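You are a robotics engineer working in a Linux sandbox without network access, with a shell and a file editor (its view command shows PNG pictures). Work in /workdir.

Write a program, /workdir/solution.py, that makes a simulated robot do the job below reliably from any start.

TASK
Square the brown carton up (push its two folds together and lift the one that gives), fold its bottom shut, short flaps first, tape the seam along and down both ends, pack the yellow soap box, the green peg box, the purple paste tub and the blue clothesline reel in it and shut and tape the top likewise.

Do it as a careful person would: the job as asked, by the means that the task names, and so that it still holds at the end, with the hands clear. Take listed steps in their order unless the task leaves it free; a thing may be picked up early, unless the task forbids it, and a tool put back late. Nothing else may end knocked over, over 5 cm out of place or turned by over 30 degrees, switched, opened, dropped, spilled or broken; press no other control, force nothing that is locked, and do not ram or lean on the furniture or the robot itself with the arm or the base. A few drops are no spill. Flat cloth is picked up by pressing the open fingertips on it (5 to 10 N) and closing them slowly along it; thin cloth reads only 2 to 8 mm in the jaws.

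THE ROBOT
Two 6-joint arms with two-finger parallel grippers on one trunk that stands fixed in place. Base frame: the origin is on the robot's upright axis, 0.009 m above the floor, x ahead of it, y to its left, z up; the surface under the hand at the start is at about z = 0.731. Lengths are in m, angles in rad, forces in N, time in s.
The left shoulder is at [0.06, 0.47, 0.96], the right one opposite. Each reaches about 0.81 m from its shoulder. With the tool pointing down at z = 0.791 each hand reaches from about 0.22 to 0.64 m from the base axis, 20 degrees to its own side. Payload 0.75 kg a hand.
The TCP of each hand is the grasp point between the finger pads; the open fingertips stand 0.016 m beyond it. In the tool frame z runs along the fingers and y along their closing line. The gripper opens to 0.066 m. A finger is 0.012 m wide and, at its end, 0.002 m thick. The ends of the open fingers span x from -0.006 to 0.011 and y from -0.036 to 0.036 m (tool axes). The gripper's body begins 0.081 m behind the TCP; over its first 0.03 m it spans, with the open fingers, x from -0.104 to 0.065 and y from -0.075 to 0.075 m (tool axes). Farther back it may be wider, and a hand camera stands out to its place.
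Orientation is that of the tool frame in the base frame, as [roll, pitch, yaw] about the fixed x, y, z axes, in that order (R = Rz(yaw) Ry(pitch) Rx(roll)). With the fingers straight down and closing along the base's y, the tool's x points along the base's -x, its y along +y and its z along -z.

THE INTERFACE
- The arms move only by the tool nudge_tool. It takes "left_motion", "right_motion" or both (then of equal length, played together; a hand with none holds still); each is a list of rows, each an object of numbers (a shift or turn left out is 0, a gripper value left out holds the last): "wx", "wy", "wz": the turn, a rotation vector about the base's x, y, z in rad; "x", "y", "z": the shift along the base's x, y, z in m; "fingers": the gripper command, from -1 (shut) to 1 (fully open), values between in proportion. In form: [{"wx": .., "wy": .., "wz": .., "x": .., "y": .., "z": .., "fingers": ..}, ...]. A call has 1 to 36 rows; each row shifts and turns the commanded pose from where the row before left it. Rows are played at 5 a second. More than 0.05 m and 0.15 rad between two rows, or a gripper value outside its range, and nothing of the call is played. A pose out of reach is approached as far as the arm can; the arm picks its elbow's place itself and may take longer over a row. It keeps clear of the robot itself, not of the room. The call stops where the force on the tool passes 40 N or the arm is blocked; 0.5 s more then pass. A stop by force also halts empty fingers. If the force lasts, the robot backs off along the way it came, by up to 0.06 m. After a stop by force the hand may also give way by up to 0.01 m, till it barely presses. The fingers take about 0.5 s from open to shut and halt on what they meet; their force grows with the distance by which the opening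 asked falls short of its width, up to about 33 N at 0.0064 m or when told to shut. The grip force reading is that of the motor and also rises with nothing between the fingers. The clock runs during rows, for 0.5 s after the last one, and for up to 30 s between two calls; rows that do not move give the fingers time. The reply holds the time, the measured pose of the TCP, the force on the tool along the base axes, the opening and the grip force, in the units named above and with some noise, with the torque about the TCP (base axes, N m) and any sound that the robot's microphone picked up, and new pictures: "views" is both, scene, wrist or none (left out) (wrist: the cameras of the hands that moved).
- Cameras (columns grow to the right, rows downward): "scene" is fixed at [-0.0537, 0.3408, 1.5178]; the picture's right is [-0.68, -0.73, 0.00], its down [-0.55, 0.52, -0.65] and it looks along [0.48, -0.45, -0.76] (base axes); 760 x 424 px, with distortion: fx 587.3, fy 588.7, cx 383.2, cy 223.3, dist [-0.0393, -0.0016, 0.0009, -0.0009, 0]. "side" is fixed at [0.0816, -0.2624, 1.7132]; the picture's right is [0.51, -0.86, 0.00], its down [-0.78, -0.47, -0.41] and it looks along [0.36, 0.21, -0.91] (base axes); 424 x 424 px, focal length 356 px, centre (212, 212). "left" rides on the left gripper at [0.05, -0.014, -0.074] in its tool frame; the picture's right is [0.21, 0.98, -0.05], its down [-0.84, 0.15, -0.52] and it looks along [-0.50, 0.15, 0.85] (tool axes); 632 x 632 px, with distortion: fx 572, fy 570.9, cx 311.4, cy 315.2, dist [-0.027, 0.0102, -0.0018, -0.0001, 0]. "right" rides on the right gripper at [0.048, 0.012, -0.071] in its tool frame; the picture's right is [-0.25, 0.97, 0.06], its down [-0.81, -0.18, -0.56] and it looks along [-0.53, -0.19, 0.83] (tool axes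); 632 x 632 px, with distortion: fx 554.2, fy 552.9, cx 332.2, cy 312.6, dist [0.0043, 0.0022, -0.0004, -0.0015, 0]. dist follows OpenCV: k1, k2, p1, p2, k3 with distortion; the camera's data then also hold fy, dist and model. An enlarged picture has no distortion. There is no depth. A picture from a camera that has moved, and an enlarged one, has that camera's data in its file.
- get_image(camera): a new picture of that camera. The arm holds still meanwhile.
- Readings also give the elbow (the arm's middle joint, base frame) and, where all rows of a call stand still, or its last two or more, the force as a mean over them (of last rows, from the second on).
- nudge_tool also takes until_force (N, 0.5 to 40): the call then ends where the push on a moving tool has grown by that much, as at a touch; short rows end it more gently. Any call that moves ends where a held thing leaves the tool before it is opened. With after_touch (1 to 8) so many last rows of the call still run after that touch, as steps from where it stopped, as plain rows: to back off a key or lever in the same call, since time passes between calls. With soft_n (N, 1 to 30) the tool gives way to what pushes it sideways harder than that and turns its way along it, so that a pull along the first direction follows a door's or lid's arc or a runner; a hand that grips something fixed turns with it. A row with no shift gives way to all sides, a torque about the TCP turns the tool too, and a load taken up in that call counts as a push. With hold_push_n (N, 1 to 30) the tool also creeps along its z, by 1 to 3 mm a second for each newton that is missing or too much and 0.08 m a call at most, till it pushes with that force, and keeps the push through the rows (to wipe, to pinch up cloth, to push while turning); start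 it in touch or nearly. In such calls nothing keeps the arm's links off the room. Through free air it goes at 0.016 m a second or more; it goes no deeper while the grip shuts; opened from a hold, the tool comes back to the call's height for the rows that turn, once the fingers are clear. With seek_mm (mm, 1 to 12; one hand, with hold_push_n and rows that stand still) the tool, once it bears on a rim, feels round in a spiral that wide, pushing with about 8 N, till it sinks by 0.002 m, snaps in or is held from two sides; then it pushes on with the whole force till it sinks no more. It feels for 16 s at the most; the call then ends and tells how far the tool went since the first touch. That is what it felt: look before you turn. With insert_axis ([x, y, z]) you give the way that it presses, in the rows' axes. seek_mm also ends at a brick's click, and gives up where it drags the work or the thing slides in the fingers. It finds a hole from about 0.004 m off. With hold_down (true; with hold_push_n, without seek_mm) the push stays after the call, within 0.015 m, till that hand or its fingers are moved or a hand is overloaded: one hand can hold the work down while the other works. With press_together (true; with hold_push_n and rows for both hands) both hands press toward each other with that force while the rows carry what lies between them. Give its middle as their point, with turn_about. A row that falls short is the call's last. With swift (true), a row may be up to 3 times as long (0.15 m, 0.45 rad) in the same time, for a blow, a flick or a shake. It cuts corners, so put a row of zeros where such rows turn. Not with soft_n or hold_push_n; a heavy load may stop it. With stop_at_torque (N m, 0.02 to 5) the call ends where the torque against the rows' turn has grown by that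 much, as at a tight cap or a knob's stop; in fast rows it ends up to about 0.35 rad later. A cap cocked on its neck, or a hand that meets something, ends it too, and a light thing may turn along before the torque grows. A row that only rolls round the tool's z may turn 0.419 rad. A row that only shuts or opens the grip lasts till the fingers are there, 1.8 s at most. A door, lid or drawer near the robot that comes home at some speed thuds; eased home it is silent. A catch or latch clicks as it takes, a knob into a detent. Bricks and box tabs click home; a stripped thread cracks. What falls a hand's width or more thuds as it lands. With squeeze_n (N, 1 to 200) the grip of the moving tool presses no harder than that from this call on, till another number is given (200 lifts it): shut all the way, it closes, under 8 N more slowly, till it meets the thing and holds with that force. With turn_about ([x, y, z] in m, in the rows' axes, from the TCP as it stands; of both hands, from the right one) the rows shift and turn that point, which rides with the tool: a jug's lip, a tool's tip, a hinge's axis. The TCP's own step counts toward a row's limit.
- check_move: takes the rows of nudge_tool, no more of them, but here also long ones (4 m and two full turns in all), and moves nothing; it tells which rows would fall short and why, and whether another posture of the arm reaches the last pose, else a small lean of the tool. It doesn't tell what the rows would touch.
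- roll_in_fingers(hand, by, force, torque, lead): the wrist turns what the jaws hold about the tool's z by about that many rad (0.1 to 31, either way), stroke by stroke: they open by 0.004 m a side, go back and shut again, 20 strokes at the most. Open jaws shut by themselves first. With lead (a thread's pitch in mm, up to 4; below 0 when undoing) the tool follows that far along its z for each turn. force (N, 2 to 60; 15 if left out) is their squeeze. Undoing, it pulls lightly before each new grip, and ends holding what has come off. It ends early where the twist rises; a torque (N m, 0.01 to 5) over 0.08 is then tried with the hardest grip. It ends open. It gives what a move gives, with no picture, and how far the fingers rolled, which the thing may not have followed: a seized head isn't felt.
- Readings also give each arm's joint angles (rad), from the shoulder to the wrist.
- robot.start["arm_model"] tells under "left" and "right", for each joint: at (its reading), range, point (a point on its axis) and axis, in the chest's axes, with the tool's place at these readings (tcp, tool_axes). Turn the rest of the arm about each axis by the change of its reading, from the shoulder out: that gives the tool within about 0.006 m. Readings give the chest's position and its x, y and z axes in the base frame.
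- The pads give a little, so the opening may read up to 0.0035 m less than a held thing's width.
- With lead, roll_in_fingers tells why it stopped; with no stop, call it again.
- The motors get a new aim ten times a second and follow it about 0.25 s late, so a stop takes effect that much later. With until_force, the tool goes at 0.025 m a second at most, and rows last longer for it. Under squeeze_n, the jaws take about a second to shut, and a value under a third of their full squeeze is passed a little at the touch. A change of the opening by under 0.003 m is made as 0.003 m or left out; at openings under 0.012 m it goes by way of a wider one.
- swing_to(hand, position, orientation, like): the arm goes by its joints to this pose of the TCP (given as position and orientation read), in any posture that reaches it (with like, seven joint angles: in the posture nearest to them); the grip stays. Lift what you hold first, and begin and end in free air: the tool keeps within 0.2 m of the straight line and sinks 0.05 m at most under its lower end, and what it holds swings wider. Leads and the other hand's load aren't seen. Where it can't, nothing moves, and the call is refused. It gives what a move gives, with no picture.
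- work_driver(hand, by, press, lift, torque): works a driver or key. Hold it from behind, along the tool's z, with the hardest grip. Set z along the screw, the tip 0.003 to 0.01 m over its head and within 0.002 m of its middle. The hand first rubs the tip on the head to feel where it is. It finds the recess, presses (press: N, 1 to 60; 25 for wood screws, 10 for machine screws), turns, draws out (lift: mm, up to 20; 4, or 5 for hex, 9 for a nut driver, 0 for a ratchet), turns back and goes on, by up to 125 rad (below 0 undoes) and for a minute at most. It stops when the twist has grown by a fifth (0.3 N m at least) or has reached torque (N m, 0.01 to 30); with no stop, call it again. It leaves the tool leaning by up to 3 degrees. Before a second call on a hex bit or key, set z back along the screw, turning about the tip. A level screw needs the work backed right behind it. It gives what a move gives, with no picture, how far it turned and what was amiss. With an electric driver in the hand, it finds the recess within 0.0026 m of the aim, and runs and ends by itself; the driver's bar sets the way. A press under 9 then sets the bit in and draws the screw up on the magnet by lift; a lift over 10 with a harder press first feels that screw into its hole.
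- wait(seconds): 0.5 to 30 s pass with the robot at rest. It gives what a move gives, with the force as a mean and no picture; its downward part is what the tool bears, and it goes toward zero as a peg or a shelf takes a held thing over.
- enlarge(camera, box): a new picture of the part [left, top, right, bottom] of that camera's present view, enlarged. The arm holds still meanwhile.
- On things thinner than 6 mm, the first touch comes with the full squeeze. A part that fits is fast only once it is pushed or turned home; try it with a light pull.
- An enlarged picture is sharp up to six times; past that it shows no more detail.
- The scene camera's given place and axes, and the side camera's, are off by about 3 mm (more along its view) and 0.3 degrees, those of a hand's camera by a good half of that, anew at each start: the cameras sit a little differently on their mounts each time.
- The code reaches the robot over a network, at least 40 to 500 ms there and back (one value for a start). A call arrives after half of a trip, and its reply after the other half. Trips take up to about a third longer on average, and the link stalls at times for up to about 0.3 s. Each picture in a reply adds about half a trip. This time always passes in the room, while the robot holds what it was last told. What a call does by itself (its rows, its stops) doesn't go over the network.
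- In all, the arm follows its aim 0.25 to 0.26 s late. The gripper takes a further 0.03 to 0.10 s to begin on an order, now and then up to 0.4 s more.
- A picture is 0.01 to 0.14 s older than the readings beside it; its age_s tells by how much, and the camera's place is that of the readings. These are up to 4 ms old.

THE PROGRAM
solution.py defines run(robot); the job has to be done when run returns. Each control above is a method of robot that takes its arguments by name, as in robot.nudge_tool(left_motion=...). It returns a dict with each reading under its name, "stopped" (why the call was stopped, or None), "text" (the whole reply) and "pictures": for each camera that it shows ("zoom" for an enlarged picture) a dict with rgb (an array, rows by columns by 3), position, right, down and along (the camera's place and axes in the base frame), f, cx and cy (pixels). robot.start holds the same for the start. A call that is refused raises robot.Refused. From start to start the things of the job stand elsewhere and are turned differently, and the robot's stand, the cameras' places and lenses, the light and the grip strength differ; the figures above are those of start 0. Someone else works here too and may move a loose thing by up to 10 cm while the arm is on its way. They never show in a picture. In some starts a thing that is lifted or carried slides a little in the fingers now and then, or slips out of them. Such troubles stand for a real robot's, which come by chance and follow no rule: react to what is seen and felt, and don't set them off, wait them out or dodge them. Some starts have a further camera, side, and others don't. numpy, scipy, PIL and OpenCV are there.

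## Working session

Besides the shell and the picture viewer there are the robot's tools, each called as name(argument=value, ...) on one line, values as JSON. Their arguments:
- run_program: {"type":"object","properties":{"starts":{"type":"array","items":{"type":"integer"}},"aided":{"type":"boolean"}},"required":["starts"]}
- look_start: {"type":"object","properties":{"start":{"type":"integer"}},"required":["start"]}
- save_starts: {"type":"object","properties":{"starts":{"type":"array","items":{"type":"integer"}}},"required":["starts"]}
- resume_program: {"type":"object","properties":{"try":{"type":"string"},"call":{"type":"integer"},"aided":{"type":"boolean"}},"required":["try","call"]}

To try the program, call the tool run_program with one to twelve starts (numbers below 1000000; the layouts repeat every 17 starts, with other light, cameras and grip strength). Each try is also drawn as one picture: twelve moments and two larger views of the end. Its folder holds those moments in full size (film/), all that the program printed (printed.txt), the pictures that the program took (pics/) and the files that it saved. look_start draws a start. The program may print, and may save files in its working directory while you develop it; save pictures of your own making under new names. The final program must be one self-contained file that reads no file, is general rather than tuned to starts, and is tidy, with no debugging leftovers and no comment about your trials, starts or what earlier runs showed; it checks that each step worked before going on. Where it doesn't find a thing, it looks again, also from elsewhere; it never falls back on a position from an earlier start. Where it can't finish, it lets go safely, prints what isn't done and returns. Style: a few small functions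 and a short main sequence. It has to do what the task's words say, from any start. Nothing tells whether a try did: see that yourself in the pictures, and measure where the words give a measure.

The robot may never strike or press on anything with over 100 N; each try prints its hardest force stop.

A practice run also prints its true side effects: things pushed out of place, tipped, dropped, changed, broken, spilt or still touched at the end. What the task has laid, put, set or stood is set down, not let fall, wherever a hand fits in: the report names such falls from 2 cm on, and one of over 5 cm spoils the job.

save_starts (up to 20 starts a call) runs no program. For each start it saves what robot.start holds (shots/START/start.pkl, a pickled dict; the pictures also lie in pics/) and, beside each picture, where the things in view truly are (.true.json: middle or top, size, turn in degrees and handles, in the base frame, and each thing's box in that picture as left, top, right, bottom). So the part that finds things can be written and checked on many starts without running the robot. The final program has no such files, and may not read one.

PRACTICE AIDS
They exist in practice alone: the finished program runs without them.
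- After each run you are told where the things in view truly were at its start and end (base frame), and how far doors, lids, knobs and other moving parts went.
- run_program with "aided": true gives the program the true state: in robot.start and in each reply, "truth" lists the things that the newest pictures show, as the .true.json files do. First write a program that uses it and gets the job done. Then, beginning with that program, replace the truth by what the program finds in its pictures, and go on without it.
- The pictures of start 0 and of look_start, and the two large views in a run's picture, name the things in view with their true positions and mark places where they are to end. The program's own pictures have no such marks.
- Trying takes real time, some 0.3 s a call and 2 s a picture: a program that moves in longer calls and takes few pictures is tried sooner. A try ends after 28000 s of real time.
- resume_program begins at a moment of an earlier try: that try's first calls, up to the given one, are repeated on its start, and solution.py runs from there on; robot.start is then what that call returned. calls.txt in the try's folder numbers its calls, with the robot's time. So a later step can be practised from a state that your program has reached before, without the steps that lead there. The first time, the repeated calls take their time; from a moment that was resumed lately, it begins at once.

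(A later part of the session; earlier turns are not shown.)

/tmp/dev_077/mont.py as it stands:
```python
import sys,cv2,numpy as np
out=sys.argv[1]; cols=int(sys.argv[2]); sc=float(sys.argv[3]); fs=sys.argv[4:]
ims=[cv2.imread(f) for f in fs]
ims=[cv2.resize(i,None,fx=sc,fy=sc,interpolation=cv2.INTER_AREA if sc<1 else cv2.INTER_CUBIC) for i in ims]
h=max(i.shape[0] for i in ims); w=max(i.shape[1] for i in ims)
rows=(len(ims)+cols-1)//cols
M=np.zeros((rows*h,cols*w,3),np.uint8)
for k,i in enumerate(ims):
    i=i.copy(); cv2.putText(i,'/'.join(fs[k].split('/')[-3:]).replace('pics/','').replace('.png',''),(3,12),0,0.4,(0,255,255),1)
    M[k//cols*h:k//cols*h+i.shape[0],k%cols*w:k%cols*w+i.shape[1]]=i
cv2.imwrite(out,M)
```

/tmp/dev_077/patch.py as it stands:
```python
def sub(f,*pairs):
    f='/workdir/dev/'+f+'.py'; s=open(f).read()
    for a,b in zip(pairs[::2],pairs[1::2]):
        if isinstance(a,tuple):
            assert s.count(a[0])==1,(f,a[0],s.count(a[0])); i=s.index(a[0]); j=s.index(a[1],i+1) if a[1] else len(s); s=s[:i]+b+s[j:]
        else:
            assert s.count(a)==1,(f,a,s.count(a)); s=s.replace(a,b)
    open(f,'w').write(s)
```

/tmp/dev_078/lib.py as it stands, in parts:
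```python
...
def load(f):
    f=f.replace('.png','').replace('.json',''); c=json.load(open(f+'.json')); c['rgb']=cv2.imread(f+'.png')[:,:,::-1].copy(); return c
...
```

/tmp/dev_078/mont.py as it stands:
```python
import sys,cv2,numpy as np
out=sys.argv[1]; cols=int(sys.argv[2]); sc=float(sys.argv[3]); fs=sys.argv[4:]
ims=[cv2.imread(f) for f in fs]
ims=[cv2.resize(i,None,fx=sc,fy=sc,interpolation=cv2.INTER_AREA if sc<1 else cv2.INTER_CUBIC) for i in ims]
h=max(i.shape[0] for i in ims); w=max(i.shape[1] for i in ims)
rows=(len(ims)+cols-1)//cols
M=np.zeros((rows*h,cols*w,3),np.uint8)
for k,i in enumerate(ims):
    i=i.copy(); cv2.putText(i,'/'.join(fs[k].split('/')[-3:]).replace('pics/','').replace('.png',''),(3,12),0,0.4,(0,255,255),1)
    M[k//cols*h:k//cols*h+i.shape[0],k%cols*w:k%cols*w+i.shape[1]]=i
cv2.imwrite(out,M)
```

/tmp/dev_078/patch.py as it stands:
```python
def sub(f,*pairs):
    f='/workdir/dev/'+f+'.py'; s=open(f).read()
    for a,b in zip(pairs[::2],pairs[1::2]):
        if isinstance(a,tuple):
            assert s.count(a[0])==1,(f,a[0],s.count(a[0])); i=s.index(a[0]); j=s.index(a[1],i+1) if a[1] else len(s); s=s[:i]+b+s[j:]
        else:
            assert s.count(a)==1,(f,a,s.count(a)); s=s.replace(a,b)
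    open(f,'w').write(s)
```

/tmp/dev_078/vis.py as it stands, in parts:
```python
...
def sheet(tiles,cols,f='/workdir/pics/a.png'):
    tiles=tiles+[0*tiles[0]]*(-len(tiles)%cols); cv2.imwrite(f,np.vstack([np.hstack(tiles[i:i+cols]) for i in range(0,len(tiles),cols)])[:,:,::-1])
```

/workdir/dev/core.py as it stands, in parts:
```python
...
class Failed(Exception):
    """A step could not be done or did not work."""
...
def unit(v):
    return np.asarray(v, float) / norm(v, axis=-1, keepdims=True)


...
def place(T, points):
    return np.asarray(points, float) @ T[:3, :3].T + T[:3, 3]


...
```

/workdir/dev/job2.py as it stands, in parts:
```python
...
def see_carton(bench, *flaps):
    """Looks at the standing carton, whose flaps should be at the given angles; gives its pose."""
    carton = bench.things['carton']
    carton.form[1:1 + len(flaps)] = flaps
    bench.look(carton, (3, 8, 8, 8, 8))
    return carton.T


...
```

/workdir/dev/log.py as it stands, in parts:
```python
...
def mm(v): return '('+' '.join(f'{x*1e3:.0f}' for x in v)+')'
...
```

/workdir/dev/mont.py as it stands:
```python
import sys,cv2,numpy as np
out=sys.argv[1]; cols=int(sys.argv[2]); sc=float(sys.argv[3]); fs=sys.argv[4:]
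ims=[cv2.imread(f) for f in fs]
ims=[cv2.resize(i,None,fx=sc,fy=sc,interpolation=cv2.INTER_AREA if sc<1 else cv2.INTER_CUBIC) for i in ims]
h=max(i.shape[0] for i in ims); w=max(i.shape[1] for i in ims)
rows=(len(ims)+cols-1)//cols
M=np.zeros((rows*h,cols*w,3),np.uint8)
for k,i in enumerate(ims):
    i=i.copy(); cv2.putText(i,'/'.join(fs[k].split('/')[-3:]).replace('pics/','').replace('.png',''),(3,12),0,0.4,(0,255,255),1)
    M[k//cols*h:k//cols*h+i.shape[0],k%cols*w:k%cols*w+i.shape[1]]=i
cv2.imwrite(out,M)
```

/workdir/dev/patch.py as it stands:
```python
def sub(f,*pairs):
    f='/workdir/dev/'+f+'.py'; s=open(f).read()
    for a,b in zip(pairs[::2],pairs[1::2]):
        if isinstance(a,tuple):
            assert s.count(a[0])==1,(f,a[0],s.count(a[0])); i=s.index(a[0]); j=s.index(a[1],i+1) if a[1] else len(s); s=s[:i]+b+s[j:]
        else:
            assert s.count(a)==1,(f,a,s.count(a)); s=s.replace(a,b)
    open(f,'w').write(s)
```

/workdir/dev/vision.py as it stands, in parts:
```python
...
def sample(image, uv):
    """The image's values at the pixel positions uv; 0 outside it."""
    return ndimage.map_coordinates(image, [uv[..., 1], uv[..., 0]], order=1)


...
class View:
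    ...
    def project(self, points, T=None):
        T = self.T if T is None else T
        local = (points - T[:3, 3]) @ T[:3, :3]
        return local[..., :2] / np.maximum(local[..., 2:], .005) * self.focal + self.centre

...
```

```bash
cd /workdir; cat runs/081*/log.txt | grep -v 'held.*\(soap\|peg\|paste\|clothe\)' | sed 's/\[[0-9]*\] rip/r/g; s/^ *//' | cut -c1-200
```

```text
place gun [ 376. -681.] -10 1.8 [0.  0.6 0.2]
235 look gun q0.66 (375 -483)-10 err (8 3 0)(8 5 0)
245 held(46 1 -7)a33 w22 gun q0.65 (396 -482)-25 err (3 3 1)(8 7 5)
249 held(43 0 -10)a33 w22 gun q0.69 (438 -513)-163 err (3 3 0)(1 5 1)
r +0.0 r +0.0 r +1.5    255 roller (-1 -118 2) true (-6 -138 -11)
259 held(40 -0 -11)a34 w22 gun q0.65 (433 -489)-163 err (4 3 -0)(2 7 2)
r +1.5 r +1.0 r +0.5 r +1.5    268 roller (-0 -28 13) true (-2 -30 14)
r +3.0 r +2.5 r +2.0 r +1.5    277 roller (0 72 12) true (-2 69 14)
280 look carton q0.95 (358 -234)16 err (3 2 -0) r(-0 0 -1) -2/-2 92/90 90/90 89/90 96/94
283 held(39 -1 -8)a33 w22 gun q0.64 (345 -179)-164 err (3 5 -4)(1 6 -1)
r +0.0 r +0.0    292 roller (-6 129 7) true (-6 126 10)
r +0.0 r +0.0 r +0.0    298 roller (-0 123 -44) true (-12 135 -55)
[303] snap    306 held(35 -2 -9)a36 w22 gun q0.43 (305 -65)-164 err (-1 6 -7)(5 -2 -2)
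324 look carton q0.93 (358 -235)17 err (3 3 0) r(0 -0 -0) -1/-2 86/90 90/90 91/90 96/94
tint scen 51 51 52 50 50 49 47 49 46 45 45 45 43 43 42 45 44 43 47 0 0 0 0 0 0
tint side 60 59 60 59 60 59 59 60 59 60 59 59 58 59 58 57 56 52 52 0 0 0 0 0 0
tint left 0 0 0 0 0 0 0 0 0 0 0 0 0 0 0 0 0 0 0 0 0 0 0 0 0
tint righ 0 0 0 0 0 0 0 0 0 0 0 0 0 0 0 0 0 0 0 0 0 0 0 0 0
!! 328 the tape has a gap ['tape_bottom:368', 'tape:272', 'check_tape:259']
place gun [ 387. -686.] -2 0.8 [0.  0.6 0.3]
334 look carton q0.94 (357 -235)17 err (3 3 1) r(0 -0 -0) -1/-2 85/90 90/90 91/90 96/94
346 look carton q0.92 (357 -234)17 err (3 3 1) r(0 0 -0) -2/-2 91/90 90/90 91/90 96/94
354 look gun q0.77 (391 -691)-0 err (18 4 0)(17 9 0)
364 held(50 0 -4)a32 w22 gun q0.63 (406 -691)-1 err (7 4 -6)(7 2 -8)
369 held(49 -0 -9)a31 w22 gun q0.66 (437 -512)-163 err (5 4 -2)(1 4 -3)
r +0.0 r +0.0 r +0.0    374 roller (-2 -118 0) true (-4 -137 -8)
378 held(48 -0 -10)a32 w22 gun q0.61 (431 -490)-164 err (4 3 -2)(2 3 -2)
r +3.0 r +2.5 r +2.0 r +1.5    387 roller (-1 -30 10) true (-2 -33 13)
r +3.0 r +2.5 r +2.0 r +1.5    396 roller (1 72 9) true (1 70 13)
399 look carton q0.95 (358 -234)17 err (3 2 1) r(-0 0 -0) -1/-2 94/90 90/90 91/90 96/94
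402 held(47 -1 -7)a31 w22 gun q0.50 (345 -176)-163 err (3 7 -5)(-0 -3 -3)
r +0.0 r +4.5    414 roller (-4 125 1) true (-5 129 4)
r +4.5 r +4.0 +3.5    423 roller (-0 113 -42) true (-10 132 -59)
[428] snap    431 held(44 -1 -6)a34 w22 gun q0.43 (304 -65)-163 err (2 8 -7)(4 -5 -2)
449 look carton q0.94 (362 -236)20 err (3 2 1) r(0 -0 -0) -1/-2 87/90 90/90 91/90 96/94
tint scen 52 53 52 51 51 52 49 50 47 48 46 45 44 44 43 44 43 45 43 0 0 0 0 0 0
tint side 61 60 59 59 60 60 59 59 59 59 60 59 58 58 59 57 56 53 52 0 0 0 0 0 0
tint left 0 0 0 0 0 0 0 0 0 0 0 0 0 0 0 0 0 0 0 0 0 0 65 65 67
tint righ 0 0 0 0 0 0 0 0 0 0 0 0 0 0 0 0 0 0 0 0 0 0 0 0 0
!! 453 the tape has a gap ['tape_bottom:368', 'tape:272', 'check_tape:259']
FAILED 455 taping the bottom
```

```bash
cd /workdir; python3 dev/mont.py pics/a.png 4 .55 runs/081_start5/tape{325,326,327,328,450,451,452,453}.jpg
```

```text
[ WARN:0@0.004] global loadsave.cpp:275 findDecoder imread_('runs/081_start5/tape325.jpg'): can't open/read file: check file path/integrity
[ WARN:0@0.004] global loadsave.cpp:275 findDecoder imread_('runs/081_start5/tape326.jpg'): can't open/read file: check file path/integrity
[ WARN:0@0.004] global loadsave.cpp:275 findDecoder imread_('runs/081_start5/tape327.jpg'): can't open/read file: check file path/integrity
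[ WARN:0@0.006] global loadsave.cpp:275 findDecoder imread_('runs/081_start5/tape450.jpg'): can't open/read file: check file path/integrity
[ WARN:0@0.006] global loadsave.cpp:275 findDecoder imread_('runs/081_start5/tape451.jpg'): can't open/read file: check file path/integrity
[ WARN:0@0.006] global loadsave.cpp:275 findDecoder imread_('runs/081_start5/tape452.jpg'): can't open/read file: check file path/integrity
Traceback (most recent call last):
  File "/workdir/dev/mont.py", line 4, in <module>
    ims=[cv2.resize(i,None,fx=sc,fy=sc,interpolation=cv2.INTER_AREA if sc<1 else cv2.INTER_CUBIC) for i in ims]
         ~~~~~~~~~~^^^^^^^^^^^^^^^^^^^^^^^^^^^^^^^^^^^^^^^^^^^^^^^^^^^^^^^^^^^^^^^^^^^^^^^^^^^^^^
cv2.error: OpenCV(4.12.0) /io/opencv/modules/imgproc/src/resize.cpp:4208: error: (-215:Assertion failed) !ssize.empty() in function 'resize'
```

View /workdir/pics/a.png

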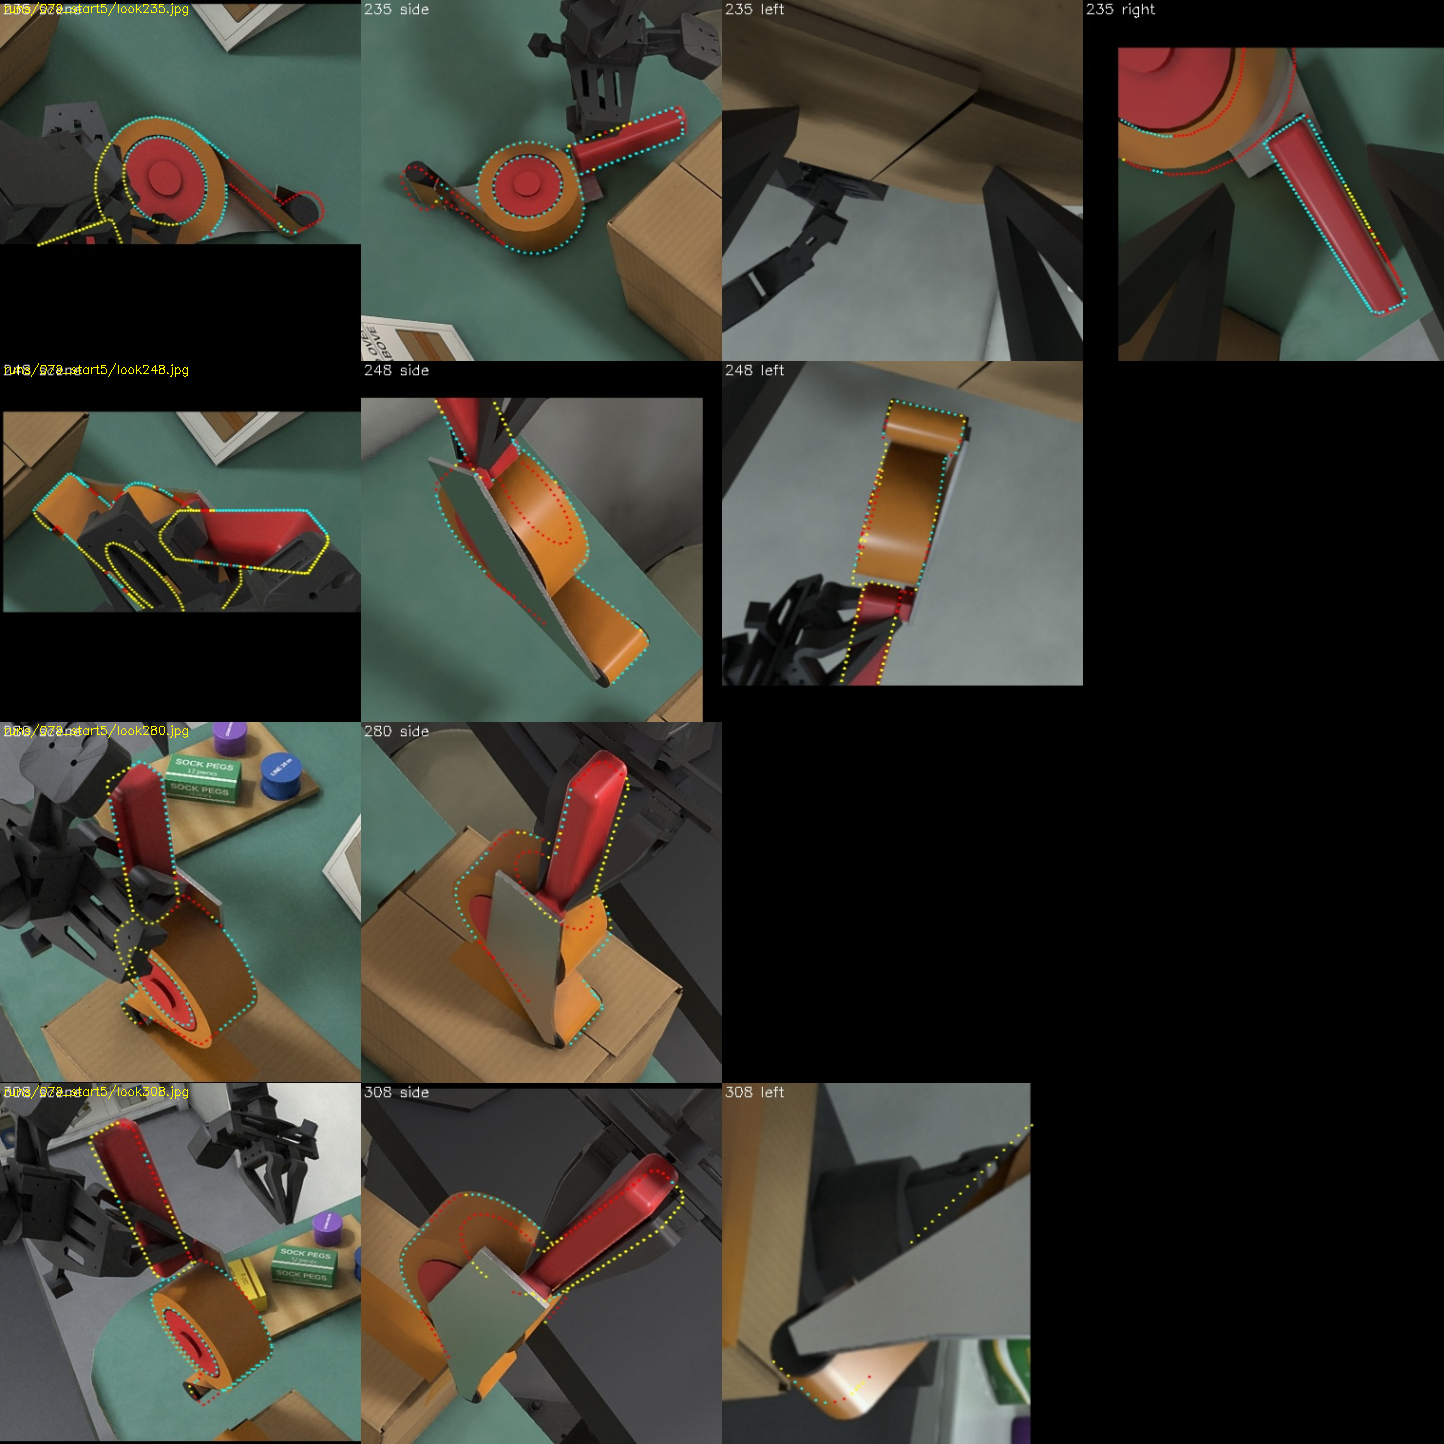

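```bash
cd /workdir/dev; sed -i '2a import os; os.path.exists(out) and os.remove(out)' mont.py; rm ../pics/a.png; python3 - <<'E'
from log import *
from job3 import *
t=[]
for n in (324,449):
    b,th,views=pickle.load(open(f'/tmp/dump/081_start5_{n}.pkl','rb'))
    for v in views[2:]:
        im=v.rgb.copy(); im[v.hidden,2]=120; t.append(cv2.resize(im,(330,330))); print(v.camera,mm(place(inv(th.T),v.T[:3,3])))
sheet(t,4)
E
```

```text
left (-34 395 199)
right (-240 -341 120)
left (-20 400 201)
right (-257 -327 122)
```

View /workdir/pics/a.png

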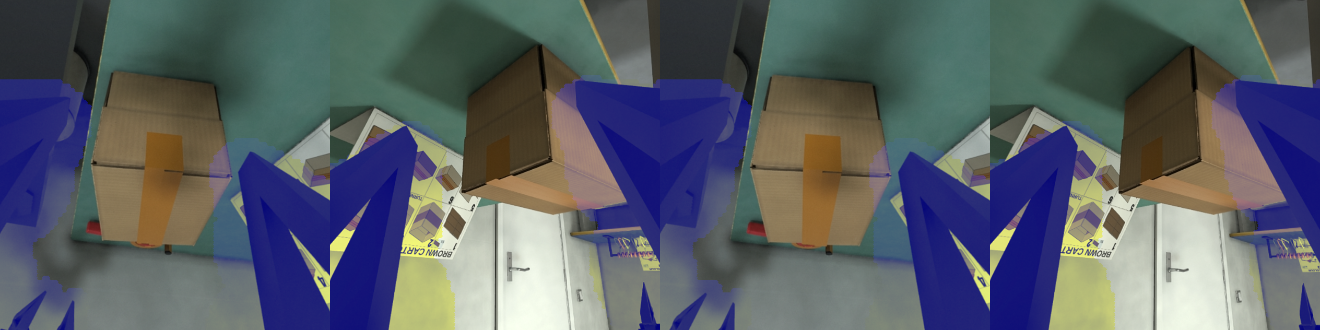

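```bash
cd /workdir; cat > /tmp/p.py <<'E'
import sys; sys.path.insert(0,'/workdir/dev')
from patch import sub
sub('job2',
("    way = [(y, .003) for y in np.linspace(-.108","    if np.max(tints"),
'''    K = see_carton(bench, 90, 90, 90)
    spots = [(vec(0, y, .002), Z) for y in np.linspace(-.108, .108, 19)]
    spots += [(vec(0, .122 * side, z), side * Y) for side, z in product((-1, 1), (-.016, -.028, -.04))]
    points = place(K, [[spot + x * X for x in (-.05, -.012, .012, .05)] for spot, _ in spots])
    tints = []
    for view in bench.views(carton):
        uv, eye = view.project(points), place(inv(K), view.T[:3, 3])
        seen = (sample(1. - view.hidden, uv) > .9).all(1) & [unit(eye - spot) @ normal > .2 for spot, normal in spots]
        tints.append(sample(view.chroma @ (.5, -.85), uv) @ (-.5, .5, .5, -.5) * seen)
    print('   tint', *np.int32(np.max(tints, 0) * 100))  # dev
'''," < .12:\n        raise Failed('the tape"," < .2:\n        raise Failed('the tape",
'-Z, 5, top[1:5]','-Z, 6.5, top[1:5]','-Z, 5, top[5:-2]','-Z, 7, top[5:-2]')
sub('vision','IN_HAND = (.005, .002, .005,','IN_HAND = (.003, .002, .003,')
E
python3 /tmp/p.py; cat > dev/l <<'E'
#!/bin/bash
# l RUNGLOB [from] [to] : compact log
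cat /workdir/runs/$1*/log.txt | sed 's/\[[0-9]*\] rip/r/g; s/^ *//; s/ look / /; s/-0\b/0/g; s/+0.0/./g' | awk -v a=${2:-0} -v b=${3:-9999} '{if($1+0>0)n=$1+0; if(n>=a&&n<=b)print}' | cut -c1-170
E
chmod +x dev/l; rm /tmp/dump/07*
```

```text
(no output)
```

run_program(starts=[17,18,19,20], aided=true)

```text
start 17: the program ran to its end; ended at 757 s after 238 calls; force stops 1, the hardest at 40 N; side effects: none; picture: runs/082_start17/film.png
truly, at the start (base frame, m): brown carton middle [0.299, -0.134, 0.732], turned -88.0 degrees; yellow soap box middle [0.591, 0.132, 0.758], turned -82.0 degrees; brown carton inside top [0.255, -0.135, 0.819], turned -88.0 degrees; green peg box middle [0.493, 0.149, 0.76], turned -43.0 degrees; purple paste tub middle [0.4, 0.078, 0.762], turned 71.0 degrees; blue clothesline reel middle [0.38, 0.152, 0.761], turned 101.0 degrees; brown carton back top flap middle [0.398, -0.301, 0.742], turned to 0.0 degrees (shut 90.0, open 0.0); brown carton back wall middle [0.304, -0.304, 0.742], turned to 178.0 degrees (shut 90.0, open 0.0); brown carton front top flap middle [0.393, -0.132, 0.732], turned to 0.0 degrees (shut 90.0, open 0.0); brown carton left top flap middle [0.388, -0.097, 0.739], turned to 0.0 degrees (shut 90.0, open 0.0); brown carton left wall middle [0.299, -0.099, 0.739], turned to 2.0 degrees (shut 90.0, open 0.0); brown carton back bottom flap middle [0.21, -0.307, 0.742], turned to 0.0 degrees (shut 90.0, open 0.0); brown carton front bottom flap middle [0.206, -0.137, 0.732], turned to 0.0 degrees (shut 90.0, open 0.0); brown carton left bottom flap middle [0.209, -0.102, 0.739], turned to 0.0 degrees (shut 90.0, open 0.0); carton leaflet middle [0.676, -0.295, 0.863], turned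 -95.0 degrees; red tape gun middle [0.366, -0.573, 0.76], turned 55.0 degrees
truly, at the end (base frame, m): brown carton middle [0.313, -0.148, 0.732], turned -77.0 degrees; yellow soap box middle [0.591, 0.132, 0.758], turned -82.0 degrees; brown carton inside top [0.269, -0.158, 0.819], turned -77.0 degrees; green peg box middle [0.493, 0.149, 0.76], turned -43.0 degrees; purple paste tub middle [0.4, 0.078, 0.762], turned 71.0 degrees; blue clothesline reel middle [0.38, 0.152, 0.761], turned 101.0 degrees; goods board middle [0.486, 0.122, 0.736], turned 100.0 degrees; brown carton back wall middle [0.35, -0.313, 0.742], turned to 178.0 degrees (shut 90.0, open 0.0); brown carton back bottom flap middle [0.259, -0.334, 0.742], turned to 0.4 degrees (shut 90.0, open 0.0); brown carton back top flap middle [0.442, -0.293, 0.742], turned to 0.4 degrees (shut 90.0, open 0.0); brown carton front bottom flap middle [0.221, -0.169, 0.732], turned to 0.0 degrees (shut 90.0, open 0.0); brown carton left wall middle [0.305, -0.114, 0.739], turned to 2.0 degrees (shut 90.0, open 0.0); brown carton front top flap middle [0.404, -0.127, 0.732], turned to -0.0 degrees (shut 90.0, open 0.0); brown carton left top flap middle [0.393, -0.094, 0.739], turned to 0.4 degrees (shut 90.0, open 0.0); brown carton left bottom flap middle [0.217, -0.133, 0.739], turned to 0.3 degrees (shut 90.0, open 0.0); red tape gun middle [0.368, -0.579, 0.76], turned 54.0 degrees
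truly, parts that move: brown carton back top flap turns from 90 (shut) to 0 (open) degrees: 0 at the start, -0.1 to 0.5 on the way, 0.4 at the end; brown carton back wall turns from 90 (shut) to 0 (open) degrees: 178 at the start, 167.6 to 178 on the way, 178 at the end; brown carton front top flap turns from 90 (shut) to 0 (open) degrees: 0 at the start, -0.1 to 0.4 on the way, -0 at the end; brown carton left top flap turns from 90 (shut) to 0 (open) degrees: 0 at the start, -0.4 to 0.4 on the way, 0.4 at the end; brown carton left wall turns from 90 (shut) to 0 (open) degrees: 2 at the start, 2 to 12.4 on the way, 2 at the end; brown carton back bottom flap turns from 90 (shut) to 0 (open) degrees: 0 at the start, 0 to 1.8 on the way, 0.4 at the end; brown carton front bottom flap turns from 90 (shut) to 0 (open) degrees: 0 at the start, -0.9 to 0.2 on the way, 0 at the end; brown carton left bottom flap turns from 90 (shut) to 0 (open) degrees: 0 at the start, -0.1 to 1.2 on the way, 0.3 at the end
!! 139 the carton does not stay square ['square_up:125']
!! 236 the carton does not stay square ['square_up:125']
FAILED 238 squaring the carton up

start 18: the program ran to its end; ended at 1620 s after 834 calls; force stops 1, the hardest at 57 N; side effects: none; picture: runs/082_start18/film.png
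truly, at the start (base frame, m): brown carton middle [0.456, -0.069, 0.745], turned -94.0 degrees; yellow soap box middle [0.467, 0.218, 0.772], turned -117.0 degrees; brown carton inside top [0.412, -0.065, 0.832], turned -94.0 degrees; green peg box middle [0.539, 0.202, 0.774], turned 79.0 degrees; purple paste tub middle [0.64, 0.15, 0.775], turned 51.0 degrees; blue clothesline reel middle [0.657, 0.239, 0.774], turned 52.0 degrees; goods board middle [0.554, 0.22, 0.749], turned -96.0 degrees; brown carton left bottom flap middle [0.369, -0.027, 0.752], turned to 0.0 degrees (shut 90.0, open 0.0); brown carton left wall middle [0.459, -0.034, 0.752], turned to 2.0 degrees (shut 90.0, open 0.0); brown carton front bottom flap middle [0.363, -0.062, 0.745], turned to 0.0 degrees (shut 90.0, open 0.0); brown carton back bottom flap middle [0.35, -0.231, 0.755], turned to 0.0 degrees (shut 90.0, open 0.0); brown carton left top flap middle [0.548, -0.04, 0.752], turned to 0.0 degrees (shut 90.0, open 0.0); brown carton right bottom flap middle [0.351, -0.266, 0.748], turned to -0.0 degrees (shut 90.0, open 0.0); brown carton back wall middle [0.444, -0.238, 0.755], turned to 178.0 degrees (shut 90.0, open 0.0); brown carton front top flap middle [0.55, -0.075, 0.745], turned to 0.0 degrees (shut 90.0, open 0.0); brown carton right wall middle [0.441, -0.273, 0.748], turned to 2.0 degrees (shut 90.0, open 0.0)
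truly, at the end (base frame, m): brown carton middle [0.478, -0.185, 0.796], turned -77.0 degrees; brown carton left wall middle [0.366, -0.089, 0.796], turned to 87.9 degrees (shut 90.0, open 0.0); brown carton right wall middle [0.421, -0.326, 0.796], turned to 87.9 degrees (shut 90.0, open 0.0); brown carton right top flap middle [0.41, -0.284, 0.84], turned to 93.1 degrees (shut 90.0, open 0.0); brown carton left top flap middle [0.377, -0.13, 0.842], turned to 89.9 degrees (shut 90.0, open 0.0); red tape gun middle [0.539, -0.49, 0.772], turned 68.0 degrees; brown carton right bottom flap middle [0.41, -0.284, 0.749], turned to 89.7 degrees (shut 90.0, open 0.0); brown carton back top flap middle [0.352, -0.22, 0.846], turned to 90.2 degrees (shut 90.0, open 0.0); brown carton back wall middle [0.31, -0.23, 0.795], turned to 92.1 degrees (shut 90.0, open 0.0); brown carton left bottom flap middle [0.377, -0.13, 0.749], turned to 89.7 degrees (shut 90.0, open 0.0); goods board middle [0.554, 0.22, 0.749], turned -96.0 degrees; brown carton back bottom flap middle [0.352, -0.22, 0.745], turned to 90.0 degrees (shut 90.0, open 0.0); brown carton front top flap middle [0.436, -0.195, 0.846], turned to 90.2 degrees (shut 90.0, open 0.0); brown carton front bottom flap middle [0.436, -0.195, 0.745], turned to 90.0 degrees (shut 90.0, open 0.0)
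truly, parts that move: brown carton left bottom flap turns from 90 (shut) to 0 (open) degrees: 0 at the start, 0 to 90.5 on the way, 89.7 at the end; brown carton left wall turns from 90 (shut) to 0 (open) degrees: 2 at the start, 2 to 135 on the way, 87.9 at the end; brown carton front bottom flap turns from 90 (shut) to 0 (open) degrees: 0 at the start, 0 to 90.3 on the way, 90 at the end; brown carton back bottom flap turns from 90 (shut) to 0 (open) degrees: 0 at the start, -12.1 to 90.3 on the way, 90 at the end; brown carton left top flap turns from 90 (shut) to 0 (open) degrees: 0 at the start, 0 to 96.2 on the way, 89.9 at the end; brown carton right bottom flap turns from 90 (shut) to 0 (open) degrees: -0 at the start, -0 to 152.8 on the way, 89.7 at the end; brown carton back wall turns from 90 (shut) to 0 (open) degrees: 178 at the start, 45 to 178 on the way, 92.1 at the end; brown carton front top flap turns from 90 (shut) to 0 (open) degrees: 0 at the start, 0 to 90.3 on the way, 90.2 at the end

start 19: the program ran to its end; ended at 1647 s after 960 calls; force stops 0; side effects: none; picture: runs/082_start19/film.png
truly, at the start (base frame, m): brown carton middle [0.428, -0.156, 0.75], turned -88.0 degrees; yellow soap box middle [0.361, 0.157, 0.778], turned 102.0 degrees; brown carton inside top [0.384, -0.157, 0.837], turned -88.0 degrees; green peg box middle [0.445, 0.143, 0.78], turned -70.0 degrees; purple paste tub middle [0.524, 0.208, 0.782], turned -58.0 degrees; blue clothesline reel middle [0.53, 0.122, 0.78], turned -150.0 degrees; brown carton left wall middle [0.427, -0.12, 0.757], turned to 2.0 degrees (shut 90.0, open 0.0); brown carton left bottom flap middle [0.337, -0.124, 0.757], turned to 0.0 degrees (shut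 90.0, open 0.0); brown carton front bottom flap middle [0.335, -0.159, 0.75], turned to 0.0 degrees (shut 90.0, open 0.0); brown carton left top flap middle [0.517, -0.117, 0.757], turned to 0.0 degrees (shut 90.0, open 0.0); brown carton front top flap middle [0.522, -0.152, 0.75], turned to 0.0 degrees (shut 90.0, open 0.0); brown carton back wall middle [0.435, -0.325, 0.76], turned to 178.0 degrees (shut 90.0, open 0.0); brown carton back bottom flap middle [0.341, -0.329, 0.76], turned to 0.0 degrees (shut 90.0, open 0.0); brown carton right wall middle [0.436, -0.361, 0.753], turned to 2.0 degrees (shut 90.0, open 0.0); brown carton right bottom flap middle [0.346, -0.364, 0.753], turned to -0.0 degrees (shut 90.0, open 0.0); brown carton back top flap middle [0.529, -0.322, 0.76], turned to 0.0 degrees (shut 90.0, open 0.0)
truly, at the end (base frame, m): brown carton middle [0.455, -0.218, 0.801], turned -80.0 degrees; brown carton left wall middle [0.349, -0.116, 0.801], turned to 87.7 degrees (shut 90.0, open 0.0); brown carton left top flap middle [0.358, -0.158, 0.848], turned to 90.0 degrees (shut 90.0, open 0.0); red tape gun middle [0.488, -0.585, 0.777], turned -40.0 degrees; goods board middle [0.456, 0.161, 0.755], turned -80.0 degrees; brown carton right wall middle [0.39, -0.356, 0.801], turned to 87.7 degrees (shut 90.0, open 0.0); brown carton back top flap middle [0.327, -0.246, 0.851], turned to 90.2 degrees (shut 90.0, open 0.0); brown carton right top flap middle [0.381, -0.314, 0.847], turned to 90.3 degrees (shut 90.0, open 0.0); brown carton front top flap middle [0.412, -0.225, 0.851], turned to 90.2 degrees (shut 90.0, open 0.0); brown carton back wall middle [0.285, -0.253, 0.801], turned to 92.3 degrees (shut 90.0, open 0.0); brown carton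 right bottom flap middle [0.381, -0.314, 0.754], turned to 89.7 degrees (shut 90.0, open 0.0)
truly, parts that move: brown carton left wall turns from 90 (shut) to 0 (open) degrees: 2 at the start, 2 to 135 on the way, 87.7 at the end; brown carton left bottom flap turns from 90 (shut) to 0 (open) degrees: 0 at the start, 0 to 97.4 on the way, 89.7 at the end; brown carton front bottom flap turns from 90 (shut) to 0 (open) degrees: 0 at the start, 0 to 90.3 on the way, 90 at the end; brown carton left top flap turns from 90 (shut) to 0 (open) degrees: 0 at the start, -2.2 to 93.7 on the way, 90 at the end; brown carton front top flap turns from 90 (shut) to 0 (open) degrees: 0 at the start, 0 to 90.3 on the way, 90.2 at the end; brown carton back wall turns from 90 (shut) to 0 (open) degrees: 178 at the start, 45 to 178 on the way, 92.3 at the end; brown carton back bottom flap turns from 90 (shut) to 0 (open) degrees: 0 at the start, -11.4 to 90.3 on the way, 90 at the end; brown carton right wall turns from 90 (shut) to 0 (open) degrees: 2 at the start, 2 to 135 on the way, 87.7 at the end
!! 334 the tape has a gap ['tape_bottom:370', 'tape:274', 'check_tape:261']

start 20: the program ran to its end; ended at 2043 s after 1004 calls; force stops 0; side effects: none; picture: runs/082_start20/film.png
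truly, at the start (base frame, m): brown carton middle [0.41, -0.124, 0.737], turned -92.0 degrees; yellow soap box middle [0.619, 0.153, 0.765], turned -93.0 degrees; brown carton inside top [0.365, -0.122, 0.823], turned -92.0 degrees; green peg box middle [0.537, 0.202, 0.767], turned -78.0 degrees; purple paste tub middle [0.446, 0.25, 0.766], turned -120.0 degrees; blue clothesline reel middle [0.455, 0.144, 0.764], turned -168.0 degrees; brown carton left bottom flap middle [0.321, -0.085, 0.744], turned to 0.0 degrees (shut 90.0, open 0.0); brown carton front bottom flap middle [0.316, -0.12, 0.737], turned to 0.0 degrees (shut 90.0, open 0.0); brown carton left wall middle [0.411, -0.089, 0.744], turned to 2.0 degrees (shut 90.0, open 0.0); brown carton back bottom flap middle [0.31, -0.29, 0.746], turned to 0.0 degrees (shut 90.0, open 0.0); brown carton back wall middle [0.403, -0.294, 0.746], turned to 178.0 degrees (shut 90.0, open 0.0); brown carton left top flap middle [0.501, -0.092, 0.744], turned to 0.0 degrees (shut 90.0, open 0.0); brown carton front top flap middle [0.504, -0.128, 0.737], turned to 0.0 degrees (shut 90.0, open 0.0); brown carton right bottom flap middle [0.312, -0.325, 0.74], turned to -0.0 degrees (shut 90.0, open 0.0); brown carton right wall middle [0.402, -0.329, 0.74], turned to 2.0 degrees (shut 90.0, open 0.0); brown carton back top flap middle [0.497, -0.297, 0.746], turned to 0.0 degrees (shut 90.0, open 0.0)
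truly, at the end (base frame, m): brown carton middle [0.474, -0.187, 0.787], turned -76.0 degrees; red tape gun middle [0.479, -0.529, 0.764], turned 47.0 degrees; brown carton right wall middle [0.421, -0.328, 0.787], turned to 88.7 degrees (shut 90.0, open 0.0); brown carton left wall middle [0.36, -0.092, 0.787], turned to 88.7 degrees (shut 90.0, open 0.0); brown carton right top flap middle [0.409, -0.287, 0.834], turned to 90.5 degrees (shut 90.0, open 0.0); brown carton left top flap middle [0.372, -0.134, 0.834], turned to 90.0 degrees (shut 90.0, open 0.0); brown carton right bottom flap middle [0.409, -0.287, 0.74], turned to 89.7 degrees (shut 90.0, open 0.0); brown carton back wall middle [0.307, -0.234, 0.787], turned to 91.3 degrees (shut 90.0, open 0.0); brown carton back top flap middle [0.349, -0.223, 0.838], turned to 90.2 degrees (shut 90.0, open 0.0); brown carton back bottom flap middle [0.349, -0.223, 0.737], turned to 90.0 degrees (shut 90.0, open 0.0); brown carton front top flap middle [0.432, -0.198, 0.838], turned to 90.2 degrees (shut 90.0, open 0.0); goods board middle [0.535, 0.187, 0.741], turned 83.0 degrees; brown carton front bottom flap middle [0.432, -0.198, 0.737], turned to 90.0 degrees (shut 90.0, open 0.0)
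truly, parts that move: brown carton left bottom flap turns from 90 (shut) to 0 (open) degrees: 0 at the start, 0 to 98 on the way, 89.7 at the end; brown carton front bottom flap turns from 90 (shut) to 0 (open) degrees: 0 at the start, 0 to 90.3 on the way, 90 at the end; brown carton left wall turns from 90 (shut) to 0 (open) degrees: 2 at the start, 2 to 135 on the way, 88.7 at the end; brown carton back bottom flap turns from 90 (shut) to 0 (open) degrees: 0 at the start, -10.7 to 90.3 on the way, 90 at the end; brown carton back wall turns from 90 (shut) to 0 (open) degrees: 178 at the start, 45 to 178 on the way, 91.3 at the end; brown carton left top flap turns from 90 (shut) to 0 (open) degrees: 0 at the start, 0 to 94.3 on the way, 90 at the end; brown carton front top flap turns from 90 (shut) to 0 (open) degrees: 0 at the start, 0 to 90.3 on the way, 90.2 at the end; brown carton right bottom flap turns from 90 (shut) to 0 (open) degrees: -0 at the start, -0 to 153.1 on the way, 89.7 at the end
!! 374 the fingers do not get round the soap box ['pack:130', 'put_in:114', 'hand_over:106', 'pick:66']
!! 873 the tape has a gap ['tape_top:374', 'tape:274', 'check_tape:261']
!! 1002 the tape has a gap ['tape_top:374', 'tape:274', 'check_tape:261']
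FAILED 1004 taping the top
```

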